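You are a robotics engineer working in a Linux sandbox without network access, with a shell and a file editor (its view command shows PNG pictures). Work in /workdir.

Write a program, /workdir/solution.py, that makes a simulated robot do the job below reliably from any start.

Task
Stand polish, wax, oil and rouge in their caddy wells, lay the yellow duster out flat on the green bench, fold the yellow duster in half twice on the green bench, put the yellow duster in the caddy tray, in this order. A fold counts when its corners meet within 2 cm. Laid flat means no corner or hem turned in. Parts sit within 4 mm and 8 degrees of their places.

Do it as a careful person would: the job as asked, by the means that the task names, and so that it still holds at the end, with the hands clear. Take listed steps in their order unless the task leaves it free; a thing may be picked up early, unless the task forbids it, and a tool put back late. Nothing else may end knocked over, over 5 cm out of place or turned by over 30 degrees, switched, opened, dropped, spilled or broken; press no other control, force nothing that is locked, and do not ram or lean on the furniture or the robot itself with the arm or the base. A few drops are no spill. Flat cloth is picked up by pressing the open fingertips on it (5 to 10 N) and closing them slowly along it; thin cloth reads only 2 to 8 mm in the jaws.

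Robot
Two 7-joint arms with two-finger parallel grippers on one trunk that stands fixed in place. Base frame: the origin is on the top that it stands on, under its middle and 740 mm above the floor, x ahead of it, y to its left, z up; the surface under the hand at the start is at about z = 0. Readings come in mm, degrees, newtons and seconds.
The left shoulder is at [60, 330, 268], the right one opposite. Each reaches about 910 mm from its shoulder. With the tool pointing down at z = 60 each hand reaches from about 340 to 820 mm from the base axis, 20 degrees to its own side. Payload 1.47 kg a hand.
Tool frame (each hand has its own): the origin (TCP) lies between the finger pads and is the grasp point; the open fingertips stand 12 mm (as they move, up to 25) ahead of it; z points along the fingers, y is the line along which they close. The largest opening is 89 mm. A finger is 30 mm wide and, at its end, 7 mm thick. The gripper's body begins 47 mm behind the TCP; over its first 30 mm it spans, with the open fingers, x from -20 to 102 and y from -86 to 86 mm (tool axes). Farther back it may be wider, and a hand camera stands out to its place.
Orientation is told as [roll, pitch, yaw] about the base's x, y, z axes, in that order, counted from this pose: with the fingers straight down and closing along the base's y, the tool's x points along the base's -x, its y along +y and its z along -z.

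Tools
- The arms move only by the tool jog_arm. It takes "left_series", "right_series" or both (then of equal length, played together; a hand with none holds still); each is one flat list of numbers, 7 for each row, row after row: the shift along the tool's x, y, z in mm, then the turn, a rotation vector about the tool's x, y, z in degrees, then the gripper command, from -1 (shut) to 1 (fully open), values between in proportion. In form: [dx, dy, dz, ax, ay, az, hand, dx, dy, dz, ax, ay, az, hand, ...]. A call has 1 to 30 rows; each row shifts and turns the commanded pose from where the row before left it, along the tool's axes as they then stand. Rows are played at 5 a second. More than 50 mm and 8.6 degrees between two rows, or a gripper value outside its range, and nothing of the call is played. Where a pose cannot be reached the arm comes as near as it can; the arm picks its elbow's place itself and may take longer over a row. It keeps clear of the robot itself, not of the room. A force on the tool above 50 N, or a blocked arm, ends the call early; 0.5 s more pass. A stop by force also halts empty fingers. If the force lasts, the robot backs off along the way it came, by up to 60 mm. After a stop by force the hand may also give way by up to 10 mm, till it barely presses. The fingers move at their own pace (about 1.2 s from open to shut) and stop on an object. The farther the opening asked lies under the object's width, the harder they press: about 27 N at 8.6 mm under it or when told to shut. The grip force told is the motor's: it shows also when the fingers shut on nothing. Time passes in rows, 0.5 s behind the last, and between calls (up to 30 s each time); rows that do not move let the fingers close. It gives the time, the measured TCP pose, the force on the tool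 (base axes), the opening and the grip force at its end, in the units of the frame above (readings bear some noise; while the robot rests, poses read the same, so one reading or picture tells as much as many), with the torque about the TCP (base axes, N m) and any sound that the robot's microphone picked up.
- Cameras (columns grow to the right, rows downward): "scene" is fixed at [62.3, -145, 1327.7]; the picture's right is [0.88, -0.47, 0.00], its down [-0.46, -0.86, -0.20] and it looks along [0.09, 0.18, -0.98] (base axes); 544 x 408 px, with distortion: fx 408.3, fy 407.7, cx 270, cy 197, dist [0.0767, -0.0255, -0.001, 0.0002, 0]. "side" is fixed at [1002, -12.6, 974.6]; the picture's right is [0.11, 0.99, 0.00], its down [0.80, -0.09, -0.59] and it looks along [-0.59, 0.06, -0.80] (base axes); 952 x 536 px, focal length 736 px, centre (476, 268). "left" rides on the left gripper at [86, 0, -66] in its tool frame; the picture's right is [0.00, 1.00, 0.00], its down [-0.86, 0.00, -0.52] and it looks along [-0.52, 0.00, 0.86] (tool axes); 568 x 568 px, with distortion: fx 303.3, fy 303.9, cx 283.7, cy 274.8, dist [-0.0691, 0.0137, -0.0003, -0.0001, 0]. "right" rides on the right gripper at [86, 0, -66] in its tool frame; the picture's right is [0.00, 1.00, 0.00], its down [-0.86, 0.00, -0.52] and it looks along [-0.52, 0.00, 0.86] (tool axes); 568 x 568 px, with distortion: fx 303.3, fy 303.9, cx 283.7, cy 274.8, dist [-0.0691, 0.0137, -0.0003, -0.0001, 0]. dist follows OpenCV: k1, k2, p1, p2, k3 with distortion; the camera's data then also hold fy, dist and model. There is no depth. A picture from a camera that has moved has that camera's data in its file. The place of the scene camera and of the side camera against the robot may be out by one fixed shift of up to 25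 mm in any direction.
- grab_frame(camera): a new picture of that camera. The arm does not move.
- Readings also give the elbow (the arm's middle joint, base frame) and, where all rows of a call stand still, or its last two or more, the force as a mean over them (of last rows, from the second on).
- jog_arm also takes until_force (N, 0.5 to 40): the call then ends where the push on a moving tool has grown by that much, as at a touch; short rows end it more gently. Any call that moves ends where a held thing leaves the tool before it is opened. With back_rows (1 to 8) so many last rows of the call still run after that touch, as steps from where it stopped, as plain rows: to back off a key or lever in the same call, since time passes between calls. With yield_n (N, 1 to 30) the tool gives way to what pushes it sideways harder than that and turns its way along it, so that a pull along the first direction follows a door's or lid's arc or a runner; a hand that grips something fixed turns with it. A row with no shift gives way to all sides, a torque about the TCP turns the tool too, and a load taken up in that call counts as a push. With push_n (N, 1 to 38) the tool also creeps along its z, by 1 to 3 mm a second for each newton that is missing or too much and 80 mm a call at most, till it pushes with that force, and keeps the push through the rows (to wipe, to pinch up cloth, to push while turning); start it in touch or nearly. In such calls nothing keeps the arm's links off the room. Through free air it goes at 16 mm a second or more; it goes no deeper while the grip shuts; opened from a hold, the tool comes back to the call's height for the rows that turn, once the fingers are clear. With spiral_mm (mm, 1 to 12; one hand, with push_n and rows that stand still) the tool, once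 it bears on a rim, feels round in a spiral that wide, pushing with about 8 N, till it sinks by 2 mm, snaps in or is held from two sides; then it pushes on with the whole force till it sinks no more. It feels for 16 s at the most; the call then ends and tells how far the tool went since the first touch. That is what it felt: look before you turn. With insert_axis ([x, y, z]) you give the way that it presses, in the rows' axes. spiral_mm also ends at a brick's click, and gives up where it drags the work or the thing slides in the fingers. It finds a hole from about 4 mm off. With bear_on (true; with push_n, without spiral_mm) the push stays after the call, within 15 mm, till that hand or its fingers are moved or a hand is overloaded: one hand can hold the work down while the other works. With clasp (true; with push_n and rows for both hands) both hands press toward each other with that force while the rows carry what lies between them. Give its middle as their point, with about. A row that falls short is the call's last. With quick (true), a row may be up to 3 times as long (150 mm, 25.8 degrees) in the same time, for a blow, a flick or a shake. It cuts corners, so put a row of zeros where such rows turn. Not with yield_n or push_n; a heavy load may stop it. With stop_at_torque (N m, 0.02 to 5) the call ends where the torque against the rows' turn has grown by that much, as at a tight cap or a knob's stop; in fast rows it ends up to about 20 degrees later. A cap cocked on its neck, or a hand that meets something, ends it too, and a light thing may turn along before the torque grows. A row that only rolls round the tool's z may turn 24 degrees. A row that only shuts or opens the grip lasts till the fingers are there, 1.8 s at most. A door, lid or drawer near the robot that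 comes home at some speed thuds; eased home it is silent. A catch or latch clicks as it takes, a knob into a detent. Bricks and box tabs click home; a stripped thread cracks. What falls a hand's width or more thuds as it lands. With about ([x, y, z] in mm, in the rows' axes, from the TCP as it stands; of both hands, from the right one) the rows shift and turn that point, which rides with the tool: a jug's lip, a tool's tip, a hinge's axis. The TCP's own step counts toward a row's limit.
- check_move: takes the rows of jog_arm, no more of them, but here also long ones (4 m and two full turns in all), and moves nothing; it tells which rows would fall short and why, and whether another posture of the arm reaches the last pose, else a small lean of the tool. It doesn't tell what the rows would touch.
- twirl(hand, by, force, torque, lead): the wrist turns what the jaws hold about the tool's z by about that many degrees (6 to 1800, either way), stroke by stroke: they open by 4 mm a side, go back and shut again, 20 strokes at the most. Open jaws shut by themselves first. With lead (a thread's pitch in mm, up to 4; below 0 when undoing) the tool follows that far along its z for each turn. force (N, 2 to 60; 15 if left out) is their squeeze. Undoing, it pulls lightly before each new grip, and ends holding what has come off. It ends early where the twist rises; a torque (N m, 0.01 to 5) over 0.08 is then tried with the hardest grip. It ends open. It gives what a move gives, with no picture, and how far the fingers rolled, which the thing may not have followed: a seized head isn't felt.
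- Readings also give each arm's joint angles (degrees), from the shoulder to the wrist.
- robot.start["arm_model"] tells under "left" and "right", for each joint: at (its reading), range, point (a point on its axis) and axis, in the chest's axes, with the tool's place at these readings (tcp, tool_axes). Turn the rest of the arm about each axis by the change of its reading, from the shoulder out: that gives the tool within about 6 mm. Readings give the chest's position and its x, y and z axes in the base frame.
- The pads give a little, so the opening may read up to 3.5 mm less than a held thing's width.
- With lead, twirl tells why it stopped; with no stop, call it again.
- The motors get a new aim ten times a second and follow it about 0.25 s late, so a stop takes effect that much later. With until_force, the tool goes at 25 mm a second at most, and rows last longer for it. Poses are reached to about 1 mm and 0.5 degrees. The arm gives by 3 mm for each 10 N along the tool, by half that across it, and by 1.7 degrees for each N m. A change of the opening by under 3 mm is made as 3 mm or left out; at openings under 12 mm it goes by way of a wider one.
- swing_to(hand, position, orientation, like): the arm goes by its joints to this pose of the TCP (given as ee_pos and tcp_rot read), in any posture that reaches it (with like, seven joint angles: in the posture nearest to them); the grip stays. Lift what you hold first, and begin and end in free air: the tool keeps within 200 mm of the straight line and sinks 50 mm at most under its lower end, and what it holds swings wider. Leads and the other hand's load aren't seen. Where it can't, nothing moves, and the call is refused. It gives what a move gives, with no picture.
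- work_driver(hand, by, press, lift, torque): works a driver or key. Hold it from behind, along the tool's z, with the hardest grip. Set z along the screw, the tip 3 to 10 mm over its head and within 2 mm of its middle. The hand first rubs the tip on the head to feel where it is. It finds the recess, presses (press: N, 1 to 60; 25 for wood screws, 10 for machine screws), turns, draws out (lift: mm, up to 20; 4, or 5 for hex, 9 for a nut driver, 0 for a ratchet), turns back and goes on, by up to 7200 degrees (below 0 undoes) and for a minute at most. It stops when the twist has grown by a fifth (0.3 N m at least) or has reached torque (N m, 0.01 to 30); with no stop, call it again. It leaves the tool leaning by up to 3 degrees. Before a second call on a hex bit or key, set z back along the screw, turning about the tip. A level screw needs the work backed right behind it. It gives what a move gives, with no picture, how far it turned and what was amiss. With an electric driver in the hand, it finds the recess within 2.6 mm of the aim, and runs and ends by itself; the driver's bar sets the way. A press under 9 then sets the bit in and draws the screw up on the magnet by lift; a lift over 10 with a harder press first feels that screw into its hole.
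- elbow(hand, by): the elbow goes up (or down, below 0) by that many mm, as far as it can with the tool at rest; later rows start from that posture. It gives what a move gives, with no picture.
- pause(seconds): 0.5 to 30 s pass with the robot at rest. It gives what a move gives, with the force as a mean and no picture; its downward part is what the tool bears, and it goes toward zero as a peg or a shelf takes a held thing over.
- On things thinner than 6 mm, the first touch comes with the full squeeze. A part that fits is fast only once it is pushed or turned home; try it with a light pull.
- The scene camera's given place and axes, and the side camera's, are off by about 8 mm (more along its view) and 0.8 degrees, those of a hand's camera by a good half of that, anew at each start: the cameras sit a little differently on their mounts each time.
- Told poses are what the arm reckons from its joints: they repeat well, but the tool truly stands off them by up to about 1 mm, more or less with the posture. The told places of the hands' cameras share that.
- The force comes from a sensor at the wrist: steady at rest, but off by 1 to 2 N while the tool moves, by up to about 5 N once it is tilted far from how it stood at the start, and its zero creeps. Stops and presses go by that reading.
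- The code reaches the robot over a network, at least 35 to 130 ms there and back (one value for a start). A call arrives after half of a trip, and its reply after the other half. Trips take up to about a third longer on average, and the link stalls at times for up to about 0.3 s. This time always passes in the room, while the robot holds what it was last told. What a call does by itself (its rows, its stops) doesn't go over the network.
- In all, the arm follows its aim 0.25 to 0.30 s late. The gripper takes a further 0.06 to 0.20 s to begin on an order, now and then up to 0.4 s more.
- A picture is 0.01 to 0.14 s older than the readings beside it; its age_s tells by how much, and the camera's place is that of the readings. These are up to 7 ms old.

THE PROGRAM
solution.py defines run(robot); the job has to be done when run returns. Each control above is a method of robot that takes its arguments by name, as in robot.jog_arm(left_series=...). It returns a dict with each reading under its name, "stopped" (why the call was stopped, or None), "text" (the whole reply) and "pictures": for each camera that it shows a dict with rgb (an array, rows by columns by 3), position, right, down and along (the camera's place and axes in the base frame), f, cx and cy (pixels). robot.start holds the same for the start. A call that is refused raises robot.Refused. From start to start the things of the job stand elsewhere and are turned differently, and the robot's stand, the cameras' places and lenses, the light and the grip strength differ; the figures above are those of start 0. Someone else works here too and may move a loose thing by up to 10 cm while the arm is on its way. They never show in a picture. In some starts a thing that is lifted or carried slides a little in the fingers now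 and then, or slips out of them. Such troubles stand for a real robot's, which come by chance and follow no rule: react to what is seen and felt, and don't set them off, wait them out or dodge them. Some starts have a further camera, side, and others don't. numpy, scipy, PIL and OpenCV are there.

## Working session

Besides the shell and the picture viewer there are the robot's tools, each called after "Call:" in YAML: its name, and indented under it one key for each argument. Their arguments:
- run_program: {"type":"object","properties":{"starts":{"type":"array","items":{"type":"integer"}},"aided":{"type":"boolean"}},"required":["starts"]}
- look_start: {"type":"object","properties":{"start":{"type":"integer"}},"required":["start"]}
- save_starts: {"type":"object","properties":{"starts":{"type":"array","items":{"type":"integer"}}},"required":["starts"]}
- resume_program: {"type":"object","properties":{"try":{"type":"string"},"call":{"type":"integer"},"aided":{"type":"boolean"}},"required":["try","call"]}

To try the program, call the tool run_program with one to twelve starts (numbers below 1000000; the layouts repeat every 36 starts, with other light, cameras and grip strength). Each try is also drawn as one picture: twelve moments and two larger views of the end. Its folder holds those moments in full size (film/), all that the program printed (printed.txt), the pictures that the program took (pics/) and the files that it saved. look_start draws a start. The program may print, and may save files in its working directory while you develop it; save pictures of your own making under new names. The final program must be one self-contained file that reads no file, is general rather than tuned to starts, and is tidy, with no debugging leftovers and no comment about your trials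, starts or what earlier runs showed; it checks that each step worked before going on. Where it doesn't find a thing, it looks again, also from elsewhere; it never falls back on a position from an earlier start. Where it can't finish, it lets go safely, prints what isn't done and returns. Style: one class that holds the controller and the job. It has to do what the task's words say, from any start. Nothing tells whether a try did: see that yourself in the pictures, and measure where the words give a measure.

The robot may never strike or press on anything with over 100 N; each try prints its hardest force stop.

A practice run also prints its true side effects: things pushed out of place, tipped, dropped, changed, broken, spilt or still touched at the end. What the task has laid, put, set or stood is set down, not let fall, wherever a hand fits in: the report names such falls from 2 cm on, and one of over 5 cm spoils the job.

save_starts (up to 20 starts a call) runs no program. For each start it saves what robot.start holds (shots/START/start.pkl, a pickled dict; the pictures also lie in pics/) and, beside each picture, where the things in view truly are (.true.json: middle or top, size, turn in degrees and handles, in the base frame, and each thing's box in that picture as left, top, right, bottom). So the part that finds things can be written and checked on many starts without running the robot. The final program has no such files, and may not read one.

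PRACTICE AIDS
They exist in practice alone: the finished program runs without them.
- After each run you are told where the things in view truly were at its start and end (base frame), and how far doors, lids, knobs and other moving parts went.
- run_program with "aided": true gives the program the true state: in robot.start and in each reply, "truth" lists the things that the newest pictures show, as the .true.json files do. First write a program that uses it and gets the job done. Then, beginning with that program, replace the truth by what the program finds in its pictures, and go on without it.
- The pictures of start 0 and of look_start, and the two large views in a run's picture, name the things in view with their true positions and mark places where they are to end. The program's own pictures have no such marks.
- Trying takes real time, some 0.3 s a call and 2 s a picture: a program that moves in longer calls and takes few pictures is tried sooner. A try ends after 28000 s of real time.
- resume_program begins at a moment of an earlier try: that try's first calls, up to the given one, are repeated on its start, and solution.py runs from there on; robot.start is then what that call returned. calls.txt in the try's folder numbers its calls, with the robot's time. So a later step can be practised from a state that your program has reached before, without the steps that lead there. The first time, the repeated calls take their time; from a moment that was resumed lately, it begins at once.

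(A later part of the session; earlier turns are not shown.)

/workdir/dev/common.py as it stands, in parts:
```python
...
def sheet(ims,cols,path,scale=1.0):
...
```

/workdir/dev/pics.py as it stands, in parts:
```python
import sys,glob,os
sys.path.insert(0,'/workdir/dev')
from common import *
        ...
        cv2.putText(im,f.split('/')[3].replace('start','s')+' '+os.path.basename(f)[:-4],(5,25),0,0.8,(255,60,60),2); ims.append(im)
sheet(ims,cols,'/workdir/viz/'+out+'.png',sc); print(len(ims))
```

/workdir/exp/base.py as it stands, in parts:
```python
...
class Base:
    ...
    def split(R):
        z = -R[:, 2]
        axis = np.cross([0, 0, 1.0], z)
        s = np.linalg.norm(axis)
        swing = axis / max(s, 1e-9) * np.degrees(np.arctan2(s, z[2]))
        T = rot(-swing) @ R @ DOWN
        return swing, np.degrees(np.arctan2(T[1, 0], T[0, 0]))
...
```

Call:
run_program:
  starts: [0,1,3,4,7,19,29,34]
  aided: true

```text
start 0: the program ran to its end; ended at 84 s after 48 calls; force stops 0; side effects: none; picture: runs/005_start0/film.png
truly, at the start (base frame, mm): small oil bottle middle [512.0, 170.0, 53.0], turned 90.0 degrees; brass polish bottle middle [258.0, 191.0, 57.0], turned 72.0 degrees; wax tin middle [365.0, 142.0, 34.0], turned -80.0 degrees; red rouge bar middle [310.0, 186.0, 44.0], turned 95.0 degrees; yellow duster middle [315.0, -111.0, 21.0], its own corners [[371.0, -63.0, 1.0], [417.0, -174.0, 5.0], [308.0, -81.0, 41.0], [298.0, -28.0, 12.0]], 22% lying open; green bench top [200.0, 195.0, 0.0], turned -90.0 degrees; caddy tray top [429.0, 351.0, 14.0], turned 90.0 degrees; oak polishing caddy middle [400.0, 351.0, 25.0], turned 90.0 degrees; polishing board middle [400.0, 295.0, 5.0], turned 90.0 degrees
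truly, at the end (base frame, mm): small oil bottle middle [290.0, 380.0, 58.0], turned 90.0 degrees; brass polish bottle middle [290.0, 266.0, 62.0], turned -8.0 degrees; wax tin middle [291.0, 329.0, 39.0], turned -122.0 degrees; red rouge bar middle [290.0, 436.0, 49.0], turned 90.0 degrees; yellow duster middle [315.0, -111.0, 21.0], its own corners [[371.0, -63.0, 1.0], [417.0, -174.0, 5.0], [308.0, -81.0, 41.0], [298.0, -28.0, 12.0]], 22% lying open; green bench top [200.0, 195.0, 0.0], turned -90.0 degrees; caddy tray top [429.0, 351.0, 14.0], turned 90.0 degrees; oak polishing caddy middle [400.0, 351.0, 25.0], turned 90.0 degrees; polishing board middle [400.0, 295.0, 5.0], turned 90.0 degrees

start 1: the program ran to its end; ended at 76 s after 43 calls; force stops 0; side effects: pressed on wally- with the arm or base; picture: runs/005_start1/film.png
truly, at the start (base frame, mm): small oil bottle middle [512.0, 170.0, 53.0], turned 90.0 degrees; brass polish bottle middle [189.0, 266.0, 19.0], turned -92.0 degrees; wax tin middle [370.0, 122.0, 34.0], turned -56.0 degrees; red rouge bar middle [347.0, 201.0, 44.0], turned 137.0 degrees; yellow duster middle [358.0, -112.0, 20.0], its own corners [[397.0, -68.0, 1.0], [484.0, -137.0, 1.0], [281.0, -73.0, 38.0], [268.0, -52.0, 1.0]], 22% lying open; green bench top [200.0, 195.0, 0.0], turned -90.0 degrees; caddy tray top [429.0, 351.0, 14.0], turned 90.0 degrees; polishing board middle [400.0, 295.0, 5.0], turned 90.0 degrees; oak polishing caddy middle [400.0, 351.0, 25.0], turned 90.0 degrees
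truly, at the end (base frame, mm): small oil bottle middle [291.0, 380.0, 58.0], turned 90.0 degrees; brass polish bottle middle [189.0, 266.0, 19.0], turned -92.0 degrees; wax tin middle [290.0, 328.0, 39.0], turned -56.0 degrees; red rouge bar middle [292.0, 434.0, 49.0], turned 90.0 degrees; yellow duster middle [358.0, -112.0, 20.0], its own corners [[397.0, -68.0, 1.0], [484.0, -137.0, 1.0], [281.0, -73.0, 38.0], [268.0, -52.0, 1.0]], 22% lying open; green bench top [200.0, 195.0, 0.0], turned -90.0 degrees; caddy tray top [429.0, 351.0, 14.0], turned 90.0 degrees; oak polishing caddy middle [400.0, 351.0, 25.0], turned 90.0 degrees; polishing board middle [400.0, 295.0, 5.0], turned 90.0 degrees

start 3: the program ran to its end; ended at 79 s after 43 calls; force stops 0; side effects: pressed on wally- with the arm or base; picture: runs/005_start3/film.png
truly, at the start (base frame, mm): small oil bottle middle [512.0, 170.0, 53.0], turned 90.0 degrees; brass polish bottle middle [352.0, 49.0, 19.0], turned 4.0 degrees; wax tin middle [424.0, 106.0, 31.0], turned 97.0 degrees; red rouge bar middle [411.0, 173.0, 44.0], turned 69.0 degrees; yellow duster middle [410.0, -100.0, 23.0], its own corners [[452.0, -49.0, 1.0], [522.0, -132.0, 1.0], [368.0, -64.0, 40.0], [334.0, 2.0, 9.0]], 21% lying open; green bench top [200.0, 195.0, 0.0], turned -90.0 degrees; caddy tray top [429.0, 351.0, 14.0], turned 90.0 degrees; oak polishing caddy middle [400.0, 351.0, 25.0], turned 90.0 degrees; polishing board middle [400.0, 295.0, 5.0], turned 90.0 degrees
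truly, at the end (base frame, mm): small oil bottle middle [290.0, 381.0, 58.0], turned 90.0 degrees; brass polish bottle middle [352.0, 49.0, 19.0], turned 4.0 degrees; wax tin middle [291.0, 324.0, 56.0], turned 97.0 degrees; red rouge bar middle [349.0, 311.0, 49.0], turned 80.0 degrees; yellow duster middle [410.0, -100.0, 23.0], its own corners [[452.0, -49.0, 1.0], [522.0, -132.0, 1.0], [368.0, -64.0, 40.0], [334.0, 2.0, 9.0]], 21% lying open; green bench top [200.0, 195.0, 0.0], turned -90.0 degrees; caddy tray top [429.0, 351.0, 14.0], turned 90.0 degrees; oak polishing caddy middle [400.0, 351.0, 25.0], turned 90.0 degrees; polishing board middle [400.0, 295.0, 5.0], turned 90.0 degrees

start 4: the program ran to its end; ended at 88 s after 43 calls; force stops 0; side effects: pressed on wally- with the arm or base; picture: runs/005_start4/film.png
truly, at the start (base frame, mm): small oil bottle middle [512.0, 120.0, 53.0], turned 90.0 degrees; brass polish bottle middle [266.0, 94.0, 57.0], turned 83.0 degrees; wax tin middle [366.0, 134.0, 34.0], turned -148.0 degrees; red rouge bar middle [479.0, 12.0, 18.0], turned -76.0 degrees; yellow duster middle [411.0, -175.0, 19.0], its own corners [[450.0, -113.0, 1.0], [518.0, -209.0, 3.0], [378.0, -132.0, 42.0], [318.0, -91.0, 1.0]], 22% lying open; green bench top [200.0, 145.0, 0.0], turned -90.0 degrees; caddy tray top [429.0, 301.0, 14.0], turned 90.0 degrees; polishing board middle [400.0, 245.0, 5.0], turned 90.0 degrees; oak polishing caddy middle [400.0, 301.0, 25.0], turned 90.0 degrees
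truly, at the end (base frame, mm): small oil bottle middle [291.0, 330.0, 58.0], turned 90.0 degrees; brass polish bottle middle [289.0, 216.0, 62.0], turned 89.0 degrees; wax tin middle [369.0, 134.0, 34.0], turned -147.0 degrees; red rouge bar middle [479.0, 12.0, 18.0], turned -76.0 degrees; yellow duster middle [411.0, -175.0, 19.0], its own corners [[450.0, -113.0, 1.0], [518.0, -209.0, 3.0], [378.0, -132.0, 42.0], [318.0, -91.0, 1.0]], 22% lying open; green bench top [200.0, 145.0, 0.0], turned -90.0 degrees; caddy tray top [428.0, 300.0, 14.0], turned 90.0 degrees; polishing board middle [400.0, 245.0, 5.0], turned 90.0 degrees; oak polishing caddy middle [399.0, 300.0, 25.0], turned 90.0 degrees

start 7: the program ran to its end; ended at 65 s after 37 calls; force stops 0; side effects: none; picture: runs/005_start7/film.png
truly, at the start (base frame, mm): small oil bottle middle [512.0, 170.0, 53.0], turned 90.0 degrees; brass polish bottle middle [188.0, 167.0, 19.0], turned 90.0 degrees; wax tin middle [393.0, 150.0, 34.0], turned -91.0 degrees; red rouge bar middle [557.0, 70.0, 12.0], turned 16.0 degrees; yellow duster middle [321.0, -2.0, 22.0], its own corners [[361.0, 69.0, 1.0], [436.0, -28.0, 1.0], [321.0, 25.0, 50.0], [280.0, 83.0, 1.0]], 22% lying open; green bench top [200.0, 195.0, 0.0], turned -90.0 degrees; caddy tray top [429.0, 351.0, 14.0], turned 90.0 degrees; oak polishing caddy middle [400.0, 351.0, 25.0], turned 90.0 degrees; polishing board middle [400.0, 295.0, 5.0], turned 90.0 degrees
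truly, at the end (base frame, mm): small oil bottle middle [290.0, 380.0, 58.0], turned 90.0 degrees; brass polish bottle middle [188.0, 167.0, 19.0], turned 90.0 degrees; wax tin middle [291.0, 328.0, 39.0], turned -93.0 degrees; red rouge bar middle [557.0, 70.0, 12.0], turned 16.0 degrees; yellow duster middle [321.0, -2.0, 22.0], its own corners [[361.0, 69.0, 1.0], [436.0, -28.0, 1.0], [321.0, 25.0, 50.0], [280.0, 83.0, 1.0]], 22% lying open; green bench top [200.0, 195.0, 0.0], turned -90.0 degrees; caddy tray top [429.0, 351.0, 14.0], turned 90.0 degrees; polishing board middle [400.0, 295.0, 5.0], turned 90.0 degrees; oak polishing caddy middle [400.0, 351.0, 25.0], turned 90.0 degrees

start 19: the program ran to its end; ended at 80 s after 43 calls; force stops 0; side effects: none; picture: runs/005_start19/film.png
truly, at the start (base frame, mm): small oil bottle middle [512.0, 170.0, 53.0], turned 90.0 degrees; brass polish bottle middle [336.0, 57.0, 19.0], turned 178.0 degrees; wax tin middle [358.0, 195.0, 34.0], turned -66.0 degrees; red rouge bar middle [518.0, 129.0, 44.0], turned 90.0 degrees; yellow duster middle [366.0, -34.0, 18.0], its own corners [[427.0, 28.0, 1.0], [492.0, -71.0, 4.0], [306.0, 7.0, 36.0], [278.0, 57.0, 1.0]], 22% lying open; green bench top [200.0, 195.0, 0.0], turned -90.0 degrees; caddy tray top [429.0, 351.0, 14.0], turned 90.0 degrees; oak polishing caddy middle [400.0, 351.0, 25.0], turned 90.0 degrees; polishing board middle [400.0, 295.0, 5.0], turned 90.0 degrees
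truly, at the end (base frame, mm): small oil bottle middle [291.0, 381.0, 58.0], turned 80.0 degrees; brass polish bottle middle [336.0, 57.0, 19.0], turned 178.0 degrees; wax tin middle [292.0, 328.0, 39.0], turned -65.0 degrees; red rouge bar middle [291.0, 435.0, 49.0], turned 90.0 degrees; yellow duster middle [366.0, -34.0, 18.0], its own corners [[427.0, 28.0, 1.0], [492.0, -71.0, 4.0], [306.0, 7.0, 36.0], [278.0, 57.0, 1.0]], 22% lying open; green bench top [200.0, 195.0, 0.0], turned -90.0 degrees; caddy tray top [429.0, 351.0, 14.0], turned 90.0 degrees; oak polishing caddy middle [400.0, 351.0, 25.0], turned 90.0 degrees; polishing board middle [400.0, 295.0, 5.0], turned 90.0 degrees

start 29: the program ran to its end; ended at 94 s after 45 calls; force stops 0; side effects: none; picture: runs/005_start29/film.png
truly, at the start (base frame, mm): small oil bottle middle [512.0, 170.0, 53.0], turned 90.0 degrees; brass polish bottle middle [303.0, 55.0, 19.0], turned 2.0 degrees; wax tin middle [437.0, 110.0, 32.0], turned -99.0 degrees; red rouge bar middle [467.0, 174.0, 44.0], turned 175.0 degrees; yellow duster middle [355.0, -49.0, 19.0], its own corners [[387.0, 13.0, 1.0], [479.0, -57.0, 1.0], [314.0, -18.0, 44.0], [301.0, 12.0, 1.0]], 23% lying open; green bench top [200.0, 195.0, 0.0], turned -90.0 degrees; caddy tray top [429.0, 351.0, 14.0], turned 90.0 degrees; polishing board middle [400.0, 295.0, 5.0], turned 90.0 degrees; oak polishing caddy middle [400.0, 351.0, 25.0], turned 90.0 degrees
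truly, at the end (base frame, mm): small oil bottle middle [292.0, 381.0, 58.0], turned 10.0 degrees; brass polish bottle middle [303.0, 55.0, 19.0], turned 2.0 degrees; wax tin middle [291.0, 324.0, 56.0], turned -83.0 degrees; red rouge bar middle [292.0, 437.0, 49.0], turned 90.0 degrees; yellow duster middle [355.0, -49.0, 19.0], its own corners [[387.0, 13.0, 1.0], [479.0, -57.0, 1.0], [314.0, -18.0, 44.0], [301.0, 12.0, 1.0]], 23% lying open; green bench top [200.0, 195.0, 0.0], turned -90.0 degrees; caddy tray top [429.0, 353.0, 14.0], turned 90.0 degrees; oak polishing caddy middle [400.0, 353.0, 25.0], turned 90.0 degrees; polishing board middle [400.0, 295.0, 5.0], turned 90.0 degrees

start 34: the program ran to its end; ended at 58 s after 36 calls; force stops 0; side effects: none; picture: runs/005_start34/film.png
truly, at the start (base frame, mm): small oil bottle middle [512.0, 170.0, 53.0], turned 90.0 degrees; brass polish bottle middle [205.0, 54.0, 19.0], turned 176.0 degrees; wax tin middle [370.0, 170.0, 34.0], turned 90.0 degrees; red rouge bar middle [540.0, 60.0, 18.0], turned 179.0 degrees; yellow duster middle [419.0, -53.0, 24.0], its own corners [[452.0, -5.0, 1.0], [530.0, -55.0, 1.0], [404.0, -24.0, 60.0], [366.0, 21.0, 2.0]], 21% lying open; green bench top [200.0, 195.0, 0.0], turned -90.0 degrees; caddy tray top [429.0, 351.0, 14.0], turned 90.0 degrees; oak polishing caddy middle [400.0, 351.0, 25.0], turned 90.0 degrees; polishing board middle [400.0, 295.0, 5.0], turned 90.0 degrees
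truly, at the end (base frame, mm): small oil bottle middle [290.0, 379.0, 58.0], turned 89.0 degrees; brass polish bottle middle [205.0, 54.0, 19.0], turned 176.0 degrees; wax tin middle [290.0, 327.0, 39.0], turned 91.0 degrees; red rouge bar middle [540.0, 60.0, 18.0], turned 179.0 degrees; yellow duster middle [419.0, -53.0, 24.0], its own corners [[452.0, -5.0, 1.0], [530.0, -55.0, 1.0], [404.0, -24.0, 60.0], [366.0, 21.0, 2.0]], 21% lying open; green bench top [200.0, 195.0, 0.0], turned -90.0 degrees; caddy tray top [429.0, 351.0, 14.0], turned 90.0 degrees; polishing board middle [400.0, 295.0, 5.0], turned 90.0 degrees; oak polishing caddy middle [400.0, 351.0, 25.0], turned 90.0 degrees
```

```bash
cd /workdir; for s in 1 4; do echo == $s; cut -c1-330 runs/005_start$s/log.txt | grep -v placed | sed "s/{'name.*'centre'/c/; s/'size.*'yaw'/yaw/"; done; grep -h -E "spiral|down|STOP|SHORT" runs/005_start{0,3,29,19}/log.txt | cut -c1-260
cat >> dev/common.py <<'E'
def load(f):
    d=pickle.load(open(f,'rb')); d['rgb']=cv2.imdecode(np.frombuffer(d['rgb'],np.uint8),1)[...,::-1].copy(); d['file']=f
    d['T']={t['name']:t for t in d['truth'] or []}
    return d
def loads(pat): return [load(f) for f in sorted(glob.glob('/workdir/runs/'+pat))]
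E
cat > dev/pk.py <<'E'
import sys
sys.path.insert(0,'/workdir/dev')
from common import *
out,cols,sc=sys.argv[1],int(sys.argv[2]),float(sys.argv[3])
ims=[]
for p in sys.argv[4:]:
    for d in loads(p+'.pkl'):
        im=d['rgb'];f=d['file']
        if im.shape[1]==952: im=im[:,192:760]
        im=np.ascontiguousarray(im)
        cv2.putText(im,f.split('/')[3].replace('_start','s')+' '+os.path.basename(f)[1:-4],(5,25),0,0.8,(255,60,60),2); ims.append(im)
sheet(ims,cols,'/workdir/viz/'+out+'.png',sc); print(len(ims))
E
python3 dev/pk.py a 5 0.7 '005_start0/p*'
```

```text
== 1
[7 13s 16r] STOPPED stopped in row 6 (left hand): the arm was blocked (upper arm on something outside); the commanded pose is now the measured one
[17 28s 41r] wax grip 47.2 26.7 [370.4 122.7  54.9]
[19 31s 47r] wax held c: [291.0, 328.0, 78.0], yaw: -56.0, 'tilt': 0, 'foot_top_z': [53.0, 103.0]} [290.7 328.4  98.3] [41.7, -52.9, -49.6, 170.4, -44.6, 59.5, -57.1] [-73.1, 502.0, 472.0]
[20 33s 52r] wax down [290.2 328.3  64.4] foot 18.400000000000006 [-0.6  0.2  1.6] stopped in row 9 (left hand): the force on the tool changed by as much as was asked; the commanded pose now lies on the row's line, as far along as the tool got
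[27 45s 70r] oil grip 20.0 26.1 [511.5 170.1  63.7]
[29 48s 77r] oil held c: [290.0, 380.0, 97.0], yaw: 90.0, 'tilt': 1, 'foot_top_z': [52.0, 141.0]} [289.4 380.1 107.2] [26.7, -51.1, -45.3, 169.5, -40.4, 58.7, -72.1] [-105.9, 454.9, 481.2]
[30 51s 82r] oil down [291.1 380.2  68.7] foot 13.700000000000003 [0.7 0.3 1.1] stopped in row 9 (left hand): the force on the tool changed by as much as was asked; the commanded pose now lies on the row's line, as far along as the tool got
[37 64s 104r] rouge grip 24.0 26.4 [347.1 200.5  67.2]
[39 67s 111r] rouge held c: [289.0, 436.0, 87.0], yaw: 90.0, 'tilt': 0, 'foot_top_z': [52.0, 122.0]} [289.1 435.6 110.1] [19.9, -48.8, -49.9, 165.9, -42.1, 58.5, -82.9] [-112.9, 434.8, 487.0]
[40 68s 114r] rouge down [289.8 435.2  99.1] foot 41.099999999999994 [-0.7 -0.1  0.8] stopped in row 4 (left hand): the force on the tool changed by as much as was asked; the commanded pose now lies on the row's line, as far along as the tool got
[41 74s 126r] STOPPED stopped in row 3 (left hand): it sank and bears again, or is held from two sides; the commanded pose is now the measured one
[41 74s 126r] rouge spiral [291.8 434.8  72.2] foot 14.200000000000003 [0.1 0.5 1. ] stopped in row 3 (left hand): it sank and bears again, or is held from two sides; the commanded pose is now the measured one ['stops so far: 1', 'stopped in row 3 (left hand): it sank and bears again, or is held from two sides; the commanded pos
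== 4
[7 11s 15r] STOPPED stopped in row 6 (left hand): the arm was blocked (upper arm on something outside); the commanded pose is now the measured one
[9 14s 19r] SHORT left [276.3  92.9 202.9] [266.  94. 190.] [40.0, -29.3, 7.7, 148.6, 3.2, 59.3, 15.9]
[13 22s 32r] polish grip 37.7 26.4 [265.7  92.8  64.1]
[15 25s 38r] polish held c: [290.0, 217.0, 100.0], yaw: 84.0, 'tilt': 0, 'foot_top_z': [52.0, 148.0]} [289.8 216.7 107.7] [41.4, -34.6, -17.9, 168.1, -13.6, 46.0, -53.7] [-23.9, 425.2, 537.0]
[16 27s 43r] polish down [290.3 215.1  69.2] foot 14.200000000000003 [-0.3  0.1  0.5] stopped in row 9 (left hand): the force on the tool changed by as much as was asked; the commanded pose now lies on the row's line, as far along as the tool got
[23 39s 59r] wax grip 47.4 21.0 [366.  133.5  55.1]
[24 40s 62r] STOPPED stopped in row 5 (left hand): the held thing left the tool; the commanded pose is now the measured one
[25 40s 63r] wax held c: [369.0, 134.0, 34.0], yaw: -147.0, 'tilt': 0, 'foot_top_z': [9.0, 59.0]} [347.1 169.3 170.9] [41.1, -24.4, -11.6, 150.1, -5.7, 53.6, -56.5] [11.0, 386.9, 556.0]
[26 44s 68r] wax down [327.6 207.  130. ] foot 84.0 [0.2 0.1 0. ] stopped in row 14 (left hand): the force on the tool changed by as much as was asked; the commanded pose now lies on the row's line, as far along as the tool got
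[27 61s 100r] wax spiral [329.7 207.  125.4] foot 79.4 [-0.4  0.6  9. ] None ['hardest press of base, trunk or arm so far: 378 N', 'stops so far: 1']
[28 63s 104r] SHORT left [327.7 207.4 165.4] [330. 207. 170.] [37.1, -32.2, -12.5, 156.5, -7.7, 54.9, -58.8]
[34 73s 122r] oil grip 20.0 27.6 [512.3 119.6  64.4]
[36 77s 131r] oil held c: [291.0, 331.0, 97.0], yaw: 90.0, 'tilt': 1, 'foot_top_z': [53.0, 141.0]} [290.2 330.7 107.8] [14.1, -42.8, -17.7, 172.4, -15.5, 49.9, -78.9] [-93.8, 384.9, 517.1]
[37 80s 136r] oil down [290.7 330.2  69.4] foot 14.400000000000006 [-0.4  0.   1.3] stopped in row 9 (left hand): the force on the tool changed by as much as was asked; the commanded pose now lies on the row's line, as far along as the tool got
[7 11s 15r] STOPPED stopped in row 6 (left hand): the arm was blocked (upper arm on something outside); the commanded pose is now the measured one
[16 27s 42r] polish down [289.6 265.4  69.8] foot 14.799999999999997 [0.  0.4 1. ] stopped in row 10 (left hand): the force on the tool changed by as much as was asked; the commanded pose now lies on the row's line, as far along as the tool got
[26 45s 73r] wax down [290.7 327.9  64.3] foot 18.299999999999997 [-0.3  0.1  0.9] stopped in row 10 (left hand): the force on the tool changed by as much as was asked; the commanded pose now lies on the row's line, as far along as the tool got
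[36 64s 109r] oil down [289.7 380.2  68.4] foot 13.400000000000006 [0.1 0.1 1.1] stopped in row 10 (left hand): the force on the tool changed by as much as was asked; the commanded pose now lies on the row's line, as far along as the tool got
[46 82s 141r] rouge down [290.4 435.4  71.8] foot 13.799999999999997 [-0.5  0.3  1. ] stopped in row 10 (left hand): the force on the tool changed by as much as was asked; the commanded pose now lies on the row's line, as far along as the tool got
[7 11s 15r] STOPPED stopped in row 6 (left hand): the arm was blocked (upper arm on something outside); the commanded pose is now the measured one
[20 31s 50r] wax down [290.5 328.1  83.9] foot 37.900000000000006 [ 0.1 -0.8  0.7] stopped in row 5 (left hand): the force on the tool changed by as much as was asked; the commanded pose now lies on the row's line, as far along as the tool got
[21 37s 64r] STOPPED stopped in row 3 (left hand): it sank and bears again, or is held from two sides; the commanded pose is now the measured one
[21 37s 64r] wax spiral [291.  323.6  76.8] foot 30.799999999999997 [0.1 0.1 1. ] stopped in row 3 (left hand): it sank and bears again, or is held from two sides; the commanded pose is now the measured one ['stops so far: 1', 'stopped in row 3 (left hand): it
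[31 55s 98r] oil down [290.2 380.7  68.3] foot 13.299999999999997 [-0.3 -0.3  1.5] stopped in row 10 (left hand): the force on the tool changed by as much as was asked; the commanded pose now lies on the row's line, as far along as the tool got
[39 70s 125r] STOPPED stopped in row 9 (left hand): the held thing left the tool; the commanded pose is now the measured one
[41 76s 132r] rouge down [290.3 434.8  67.6] foot 9.599999999999994 [ 0.3 -0.3 -0.1] None
[7 12s 16r] STOPPED stopped in row 6 (left hand): the arm was blocked (upper arm on something outside); the commanded pose is now the measured one
[20 31s 47r] wax down [290.8 328.3  83.9] foot 37.900000000000006 [ 0.8 -0.3 -0.1] stopped in row 5 (left hand): the force on the tool changed by as much as was asked; the commanded pose now lies on the row's line, as far along as the tool got
[21 43s 72r] STOPPED stopped in row 3 (left hand): it sank and bears again, or is held from two sides; the commanded pose is now the measured one
[21 43s 72r] wax spiral [290.6 325.4  74.6] foot 28.599999999999994 [0.  0.  0.7] stopped in row 3 (left hand): it sank and bears again, or is held from two sides; the commanded pose is now the measured one ['stops so far: 1', 'stopped in row 3 (left hand): it
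[31 63s 111r] oil down [291.9 381.2  94.2] foot 39.2 [-0.3  0.6  0. ] stopped in row 5 (left hand): the force on the tool changed by as much as was asked; the commanded pose now lies on the row's line, as far along as the tool got
[32 66s 120r] STOPPED stopped in row 3 (left hand): it sank and bears again, or is held from two sides; the commanded pose is now the measured one
[32 66s 120r] oil spiral [292.2 381.4  68.9] foot 13.900000000000006 [-0.5 -0.2  0.8] stopped in row 3 (left hand): it sank and bears again, or is held from two sides; the commanded pose is now the measured one ['stops so far: 1', 'stopped in row 3 (left hand)
[42 86s 152r] rouge down [290.4 435.2  99.1] foot 41.099999999999994 [ 0.5 -0.3  0.9] stopped in row 4 (left hand): the force on the tool changed by as much as was asked; the commanded pose now lies on the row's line, as far along as the tool got
[43 92s 163r] STOPPED stopped in row 3 (left hand): it sank and bears again, or is held from two sides; the commanded pose is now the measured one
[43 92s 163r] rouge spiral [291.7 437.4  71.9] foot 13.900000000000006 [-0.3 -0.4  0.7] stopped in row 3 (left hand): it sank and bears again, or is held from two sides; the commanded pose is now the measured one ['stops so far: 1', 'stopped in row 3 (left han
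[8 18s 23r] STOPPED stopped in row 6 (left hand): the arm was blocked (forearm on something outside); the commanded pose is now the measured one
[21 39s 58r] wax down [290.8 327.7  64.1] foot 18.099999999999994 [-1.1  0.2  1.4] stopped in row 9 (left hand): the force on the tool changed by as much as was asked; the commanded pose now lies on the row's line, as far along as the tool got
[31 58s 94r] oil down [290.4 380.1  68.8] foot 13.799999999999997 [0.  0.1 0.4] stopped in row 9 (left hand): the force on the tool changed by as much as was asked; the commanded pose now lies on the row's line, as far along as the tool got
[41 78s 126r] rouge down [290.6 434.7  71.7] foot 13.700000000000003 [-0.5  0.4  0.8] stopped in row 9 (left hand): the force on the tool changed by as much as was asked; the commanded pose now lies on the row's line, as far along as the tool got
20
```

View /workdir/viz/a.png

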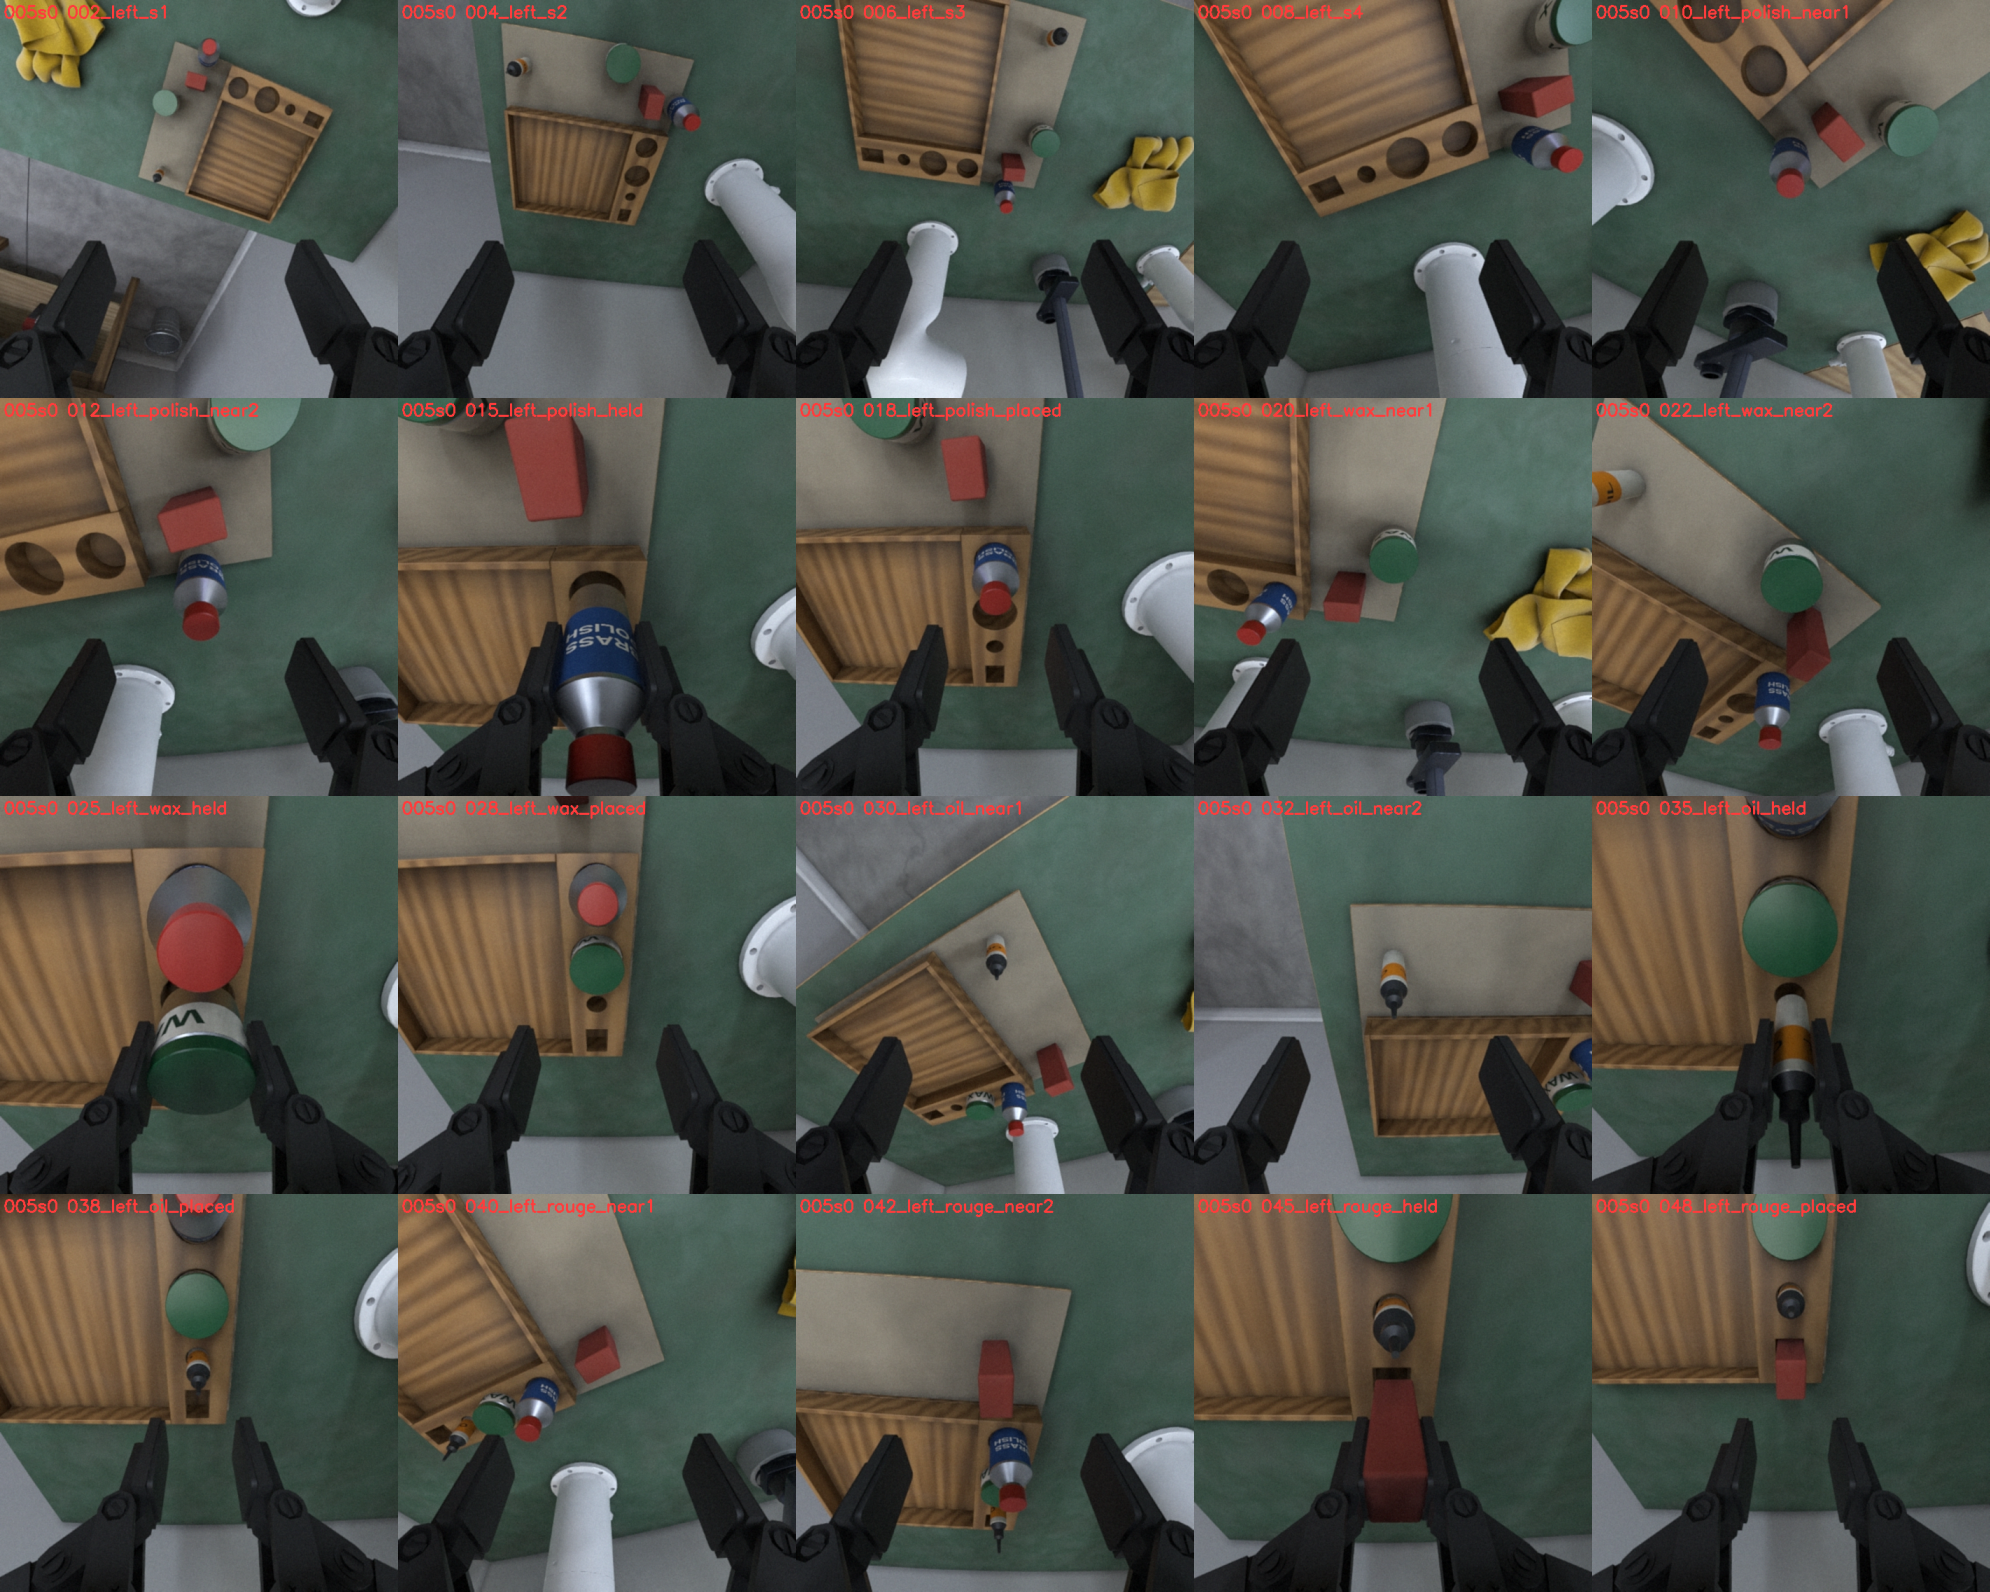

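```bash
cd /workdir/dev; python3 - <<'E'
from common import *
for d in loads('005_*/p008*s4.pkl'): print(d['file'][14:26],d['now']['left_elbow'],d['now']['left_ee_pos'],d['now']['left_joint angles'])
E
cat > vis.py <<'E'
import numpy as np, cv2
from scipy.spatial.transform import Rotation
def rot(v): return Rotation.from_rotvec(np.asarray(v,float),degrees=True).as_matrix()
CADDY_TOP=41.0
GEO=dict(u=-110.,v=[-85.,-23.,29.,84.],r=[20.5,25.5,11.5],hw=[13.5,19.5],L=142.,W=112.,bar=-78.,wall=6.)
class Vis:
    def __init__(s): s.mount=np.zeros(6)
    def view(s,p):
        v=dict(p); v['img']=cv2.GaussianBlur(p['rgb'].astype(np.float32),(0,0),0.7); return v
    def camera(s,v,mount=None):
        m=s.mount if mount is None else mount
        C=np.column_stack([v['right'],v['down'],v['along']])
        return v['position']+C@m[:3], C@rot(m[3:])
    def project(s,v,P,mount=None):
        e,C=s.camera(v,mount); q=(P-e)@C
        z=np.maximum(q[...,2],1.0);x=np.clip(q[...,0]/z,-1.6,1.6);y=np.clip(q[...,1]/z,-1.6,1.6)
        k1,k2,p1,p2,k3=v['dist']
        r=x*x+y*y;k=1+r*(k1+r*(k2+r*k3))
        return np.stack([v['f']*(x*k+2*p1*x*y+p2*(r+2*x*x))+v['cx'],v['fy']*(y*k+p1*(r+2*y*y)+2*p2*x*y)+v['cy']],-1)
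    def sample(s,img,uv):
        uv=uv.astype(np.float32)
        return cv2.remap(img,uv[...,0],uv[...,1],cv2.INTER_LINEAR)
    def plan(s,v,x0,x1,y0,y1,z,res):
        X,Y=np.meshgrid(np.arange(x0,x1,res),np.arange(y0,y1,res),indexing='ij')
        return s.sample(v['img'],s.project(v,np.stack([X,Y,X*0+z],-1)))
    @staticmethod
    def caddy_edges(G=GEO):
        """points and unit normals (toward the top face)"""
        P,N=[],[]
        def line(a,b,n):
            a,b=np.array(a,float),np.array(b,float)
            k=int(round(np.linalg.norm(b-a)/8/2))*2 if False else NS.pop(0)
            for t in (np.arange(k)+0.5)/k: P.append(a+t*(b-a));N.append(n)
        NS=[24,24,28,28,24,24,20,20,5,5,4,4]
        L,W,b,w=G['L'],G['W'],G['bar'],G['wall']
        line((-L,-W),(-L,W),(1,0));line((L,-W),(L,W),(-1,0));line((-L,-W),(L,-W),(0,1));line((-L,W),(L,W),(0,-1))
        line((b,w-W),(b,W-w),(-1,0));line((L-w,w-W),(L-w,W-w),(1,0));line((b,w-W),(L-w,w-W),(0,-1));line((b,W-w),(L-w,W-w),(0,1))
        u=G['u'];a,c=G['hw'];v=G['v'][3]
        line((u-a,v-c),(u-a,v+c),(-1,0));line((u+a,v-c),(u+a,v+c),(1,0));line((u-a,v-c),(u+a,v-c),(0,-1));line((u-a,v+c),(u+a,v+c),(0,1))
        for v,r,k in zip(G['v'],G['r'],(28,32,16)):
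            for t in np.arange(k)*2*np.pi/k:
                n=np.array([np.cos(t),np.sin(t)]);P.append([u,v]+r*n);N.append(n)
        return np.array(P),np.array(N,float)
    @staticmethod
    def on_caddy(c,P,z=CADDY_TOP):
        P=np.asarray(P,float)
        xy=P@rot([0,0,c[2]])[:2,:2].T+c[:2]
        return np.concatenate([xy,np.full(xy.shape[:-1]+(1,),z)],-1)
    def seek(s,v,uv,n,reach,quality):
        t=np.arange(-reach-1,reach+1.01,0.5)
        col=s.sample(v['img'],uv[:,None]+t[None,:,None]*n[:,None])
        q=quality(col[:,4:],col[:,:-4]);t=t[2:-2]
        k=np.clip(np.argmax(q*(1-0.4*(t/reach)**2),1),1,len(t)-2);i=np.arange(len(k))
        a,b,c=q[i,k-1],q[i,k],q[i,k+1]
        off=t[k]+0.25*np.clip((a-c)/np.minimum(a-2*b+c,-1e-6),-2,2)
        h,w=v['img'].shape[:2]
        ok=(uv[:,0]>reach+2)&(uv[:,0]<w-reach-3)&(uv[:,1]>reach+2)&(uv[:,1]<h-reach-3)
        return uv+off[:,None]*n,np.maximum(b,0)*ok
    @staticmethod
    def settle(res,x,w,prior,mean,scale):
        for _ in range(3):
            r=res(x)
            J=np.column_stack([(res(x+0.05*e)-r)/0.05 for e in np.eye(len(x))])
            W=w/(1+(r/scale)**2)**2
            x=x-np.linalg.solve(J.T@(W[:,None]*J)+np.diag(prior**-2.0),J.T@(W*r)+(x-mean)/prior**2)
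        return x,res(x)
    def fit_caddy(s,views,c,calibrate,reaches=(8,5,3,2,2)):
        P,N=s.caddy_edges()
        x=np.r_[c,s.mount];mean=np.r_[c,np.zeros(6) if calibrate else s.mount]
        prior=np.r_[100,100,30,[8,8,8,1.2,1.2,1.2] if calibrate else [1e-3]*6]
        for reach in reaches:
            obs=[]
            for v in views:
                uv=s.project(v,s.on_caddy(x,P),x[3:])
                d=s.project(v,s.on_caddy(x,P+N@[[0,1],[-1,0]]),x[3:])-uv
                n=d@[[0,1],[-1,0]];n/=np.linalg.norm(n,axis=1)[:,None]+1e-9
                n*=np.sign(np.sum(n*(s.project(v,s.on_caddy(x,P+N),x[3:])-uv),1))[:,None]
                at,q=s.seek(v,uv,n,reach,lambda i,o:(i-o)@[1,0.3,-0.7]/(i[...,0]+20)*(i[...,0]>1.15*i[...,2]))
                obs.append((at,n,np.clip(q/0.1,0,1)**2))
            res=lambda x:np.concatenate([np.sum((s.project(v,s.on_caddy(x,P),x[3:])-at)*n,1) for v,(at,n,_) in zip(views,obs)])
            w=np.concatenate([o[2] for o in obs])
            x,r=s.settle(res,x,w,prior,mean,reach*0.5)
        s.obs=obs
        return x[:3],x[3:],np.sum(w*(np.abs(r)<0.8))/len(w),r,w
E
cat > t_cal.py <<'E'
from common import *
import vis,copy,time
from scipy.optimize import least_squares
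allv=[]
for run in sorted(glob.glob('/workdir/runs/005_*')):
    run=os.path.basename(run)
    V=vis.Vis(); vs=[V.view(d) for d in loads(run+'/p*_s[123].pkl')]
    c=np.r_[vs[0]['T']['oak polishing caddy']['centre'][:2],0]+[3,-3,1]
    t=time.time();c,m,q,r,w=V.fit_caddy(vs,c,True)
    print(run,c.round(2),m.round(2),round(q,2),np.sqrt(np.sum(w*np.minimum(r*r,1))/w.sum()).round(2),round(time.time()-t,2))
    V.mount=m
    for d in loads(run+'/p*_s4.pkl')+loads(run+'/p*wax_near1.pkl')+loads(run+'/p*oil_placed.pkl'):
        c2,_,q,r,w=V.fit_caddy([V.view(d)],c,False,(4,3,2)); print('      ',d['tag'],(c2-c).round(2),round(q,2),end='')
    print()
    V.fit_caddy(vs,c,False,(2,)); allv.append((V,vs,c,V.obs))
def G(g): return dict(u=g[0],v=g[1:5],r=g[5:8],hw=g[8:10],L=g[10],W=g[11],bar=g[12],wall=g[13])
g0=np.array([-110,-85,-23,29,84,20.5,25.5,11.5,13.5,19.5,142,112,-78,6.])
def res(g):
    P,N=vis.Vis.caddy_edges(G(g))
    return np.concatenate([np.sum((V.project(v,V.on_caddy(c,P))-at)*n,1)*np.sqrt(w) for V,vs,c,obs in allv for v,(at,n,w) in zip(vs,obs)])
print(least_squares(res,g0,loss='cauchy',f_scale=0.5).x.round(2))
E
python3 t_cal.py
```

```text
005_start0/p [-131.0, 490.0, 432.1] [292.3, 342.6, 208.9] [33.8, -65.2, -30.7, 161.5, -29.0, 76.5, 3.0]
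005_start1/p [-122.1, 510.0, 419.8] [288.5, 344.0, 200.0] [38.0, -67.5, -34.7, 162.0, -32.9, 78.8, 4.8]
005_start29/ [-122.0, 432.1, 481.0] [312.2, 335.3, 218.6] [23.9, -53.7, -21.7, 158.2, -18.1, 69.9, -3.0]
005_start3/p [-130.9, 491.9, 429.9] [289.8, 346.7, 203.1] [34.0, -65.5, -31.8, 162.0, -30.2, 76.8, 1.1]
005_start34/ [-121.1, 433.0, 481.1] [313.2, 334.2, 216.8] [24.3, -53.7, -22.1, 158.4, -18.3, 69.5, -2.6]
005_start4/p [-133.1, 425.0, 474.0] [287.3, 305.9, 195.9] [22.7, -56.0, -15.1, 163.7, -13.2, 69.2, -3.2]
005_start0 [401.07 350.02  -0.76] [ 0.48 -0.85  7.22 -0.35 -0.11  0.74] 0.71 0.6 0.04
       s4 [-1.72 -1.69 -0.11] 0.44       wax_near1 [ 1.71 -0.56 -0.08] 0.27       oil_placed [-1.25 -0.54  0.03] 0.38
005_start1 [ 3.9977e+02  3.5093e+02 -6.0000e-02] [-4.08  3.77  4.81 -0.14 -0.    0.35] 0.78 0.51 0.04
       s4 [ 0.28 -0.16  0.02] 0.54       wax_near1 [ 0.31 -0.2  -0.07] 0.38       oil_placed [0.02 0.08 0.03] 0.36
005_start19 [398.11 350.88   0.5 ] [-5.05 -0.23 -0.39 -0.07 -0.16 -0.87] 0.79 0.5 0.04
       s4 [1.03 0.43 0.03] 0.59       wax_near1 [-0.68  0.57  0.03] 0.57       oil_placed [1.32 1.12 0.06] 0.37
005_start29 [ 3.9986e+02  3.5178e+02 -1.4000e-01] [ 2.83  3.28 -3.36  0.07  0.14 -0.04] 0.78 0.5 0.04
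       s4 [-0.36  0.13  0.11] 0.59       wax_near1 [-0.61  0.04  0.14] 0.63       oil_placed [-0.07  2.21 -0.18] 0.39
005_start3 [4.0095e+02 3.5059e+02 1.2000e-01] [ 5.62 -5.01 -3.9  -0.36  0.75 -0.54] 0.8 0.49 0.04
       s4 [-0.15  0.25  0.06] 0.56       wax_near1 [-0.58 -0.21  0.11] 0.4       oil_placed [0.13 0.97 0.07] 0.38
005_start34 [4.003e+02 3.496e+02 3.300e-01] [ 5.04  1.05  3.39 -0.35  0.2  -0.86] 0.78 0.5 0.04
       s4 [0.66 1.05 0.07] 0.57       wax_near1 [-0.89 -0.04  0.07] 0.45       oil_placed [0.71 1.81 0.24] 0.38
005_start4 [3.9830e+02 3.0157e+02 3.1000e-01] [ 1.38 -2.96  2.14 -0.32 -0.05 -0.07] 0.75 0.55 0.04
       s4 [ 6.03 -0.    0.35] 0.27       wax_near1 [-0.86  0.24 -0.  ] 0.47       oil_placed [-0.47 -0.21 -0.5 ] 0.36
005_start7 [ 4.0027e+02  3.5195e+02 -2.0000e-01] [ 2.57  7.47  0.64 -0.09  0.06  0.13] 0.75 0.55 0.04
       s4 [-0.12 -0.4  -0.03] 0.58       wax_near1 [ 0.12 -0.46  0.  ] 0.42       oil_placed [-0.66 -0.7  -0.03] 0.4
[-109.04  -85.    -23.1    29.03   83.93   19.57   24.55   10.43   12.64
   18.67  142.43  112.35  -77.79    6.71]
```

```bash
cd /workdir/dev; sed -i 's|lambda i,o:(i-o)@\[1,0.3,-0.7\]/(i\[...,0\]+20)\*(i\[...,0\]>1.15\*i\[...,2\])|lambda i,o:(i-o)@[1,0.3,-0.7]/(i[...,0].max(1,keepdims=True)+20)*(i[...,0]>1.15*i[...,2])|' vis.py; sed -i 's/GEO=dict(u=-110./GEO=dict(u=-109.5/' vis.py; sed -i "s/print(run,c.round(2)/np.set_printoptions(suppress=True);print(run,c.round(2)/" t_cal.py; python3 t_cal.py; python3 - <<'E'
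from common import *
import vis
V=vis.Vis(); vs=[V.view(d) for d in loads('005_start0/p*_s[123].pkl')]
c,m,q,r,w=V.fit_caddy(vs,np.array([400,351,0.]),True)
V.mount=m
ims=[]
for v,(at,n,w) in zip(vs,V.obs):
    P,N=V.caddy_edges(); uv=V.project(v,V.on_caddy(c,P))
    x0,y0=(uv.min(0)-10).astype(int).clip(0);x1,y1=(uv.max(0)+10).astype(int)
    im=cv2.resize(v['rgb'][y0:y1,x0:x1],None,fx=3,fy=3,interpolation=cv2.INTER_CUBIC)
    for a,b,ww in zip(uv,at,w):
        cv2.circle(im,tuple(((a-[x0,y0]+.5)*3-.5).round().astype(int)),1,(0,255,255),-1)
        if ww>0.3: cv2.circle(im,tuple(((b-[x0,y0]+.5)*3-.5).round().astype(int)),1,(255,0,0),-1)
    ims.append(im)
sheet(ims,3,'../viz/a.png')
E
```

```text
005_start0 [401.2  350.02  -0.83] [ 0.08 -0.93  6.55 -0.38 -0.07  0.81] 0.86 0.41 0.04
       s4 [-1.78 -1.86 -0.12] 0.58       wax_near1 [ 1.69 -0.17 -0.07] 0.32       oil_placed [-1.23 -0.78  0.08] 0.42
005_start1 [400.02 350.88  -0.22] [-4.21  3.78  4.34 -0.15 -0.03  0.49] 0.91 0.33 0.04
       s4 [ 0.13 -0.34  0.06] 0.62       wax_near1 [ 0.6   0.08 -0.08] 0.44       oil_placed [-0.13 -0.3   0.09] 0.4
005_start19 [398.24 350.86   0.44] [-5.12 -0.4  -0.74 -0.09 -0.17 -0.81] 0.92 0.31 0.04
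       s4 [1.   0.35 0.02] 0.73       wax_near1 [-0.52  0.68  0.03] 0.66       oil_placed [1.31 0.78 0.1 ] 0.42
005_start29 [399.77 351.82  -0.07] [ 2.69  2.9  -3.72  0.01  0.17 -0.09] 0.92 0.32 0.04
       s4 [-0.14  0.07  0.12] 0.69       wax_near1 [-0.61  0.22  0.09] 0.77       oil_placed [ 0.12  2.18 -0.16] 0.39
005_start3 [400.95 350.59   0.15] [ 5.5  -5.4  -4.21 -0.41  0.77 -0.57] 0.93 0.32 0.04
       s4 [-0.03  0.25  0.06] 0.64       wax_near1 [-0.49 -0.06  0.02] 0.49       oil_placed [0.2  0.86 0.08] 0.41
005_start34 [400.54 349.54   0.23] [ 5.14  0.74  2.89 -0.4   0.16 -0.78] 0.92 0.33 0.04
       s4 [0.55 0.98 0.11] 0.65       wax_near1 [-0.72  0.06  0.04] 0.55       oil_placed [0.45 1.57 0.28] 0.4
005_start4 [398.35 301.57   0.35] [ 0.58 -3.52  1.69 -0.42  0.06 -0.07] 0.9 0.37 0.04
       s4 [ 5.96 -0.28  0.23] 0.17       wax_near1 [-0.69  0.51 -0.03] 0.54       oil_placed [-0.07 -0.44 -0.48] 0.42
005_start7 [400.68 351.87  -0.42] [ 2.66  7.58  0.08 -0.09 -0.01  0.31] 0.89 0.37 0.04
       s4 [-0.53 -0.59  0.03] 0.66       wax_near1 [ 0.6  -0.07 -0.  ] 0.51       oil_placed [-1.14 -1.05  0.04] 0.42
[-109.14  -85.05  -23.05   29.08   84.11   19.97   24.95   10.93   13.03
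   19.1   142.14  112.08  -78.18    6.07]
```

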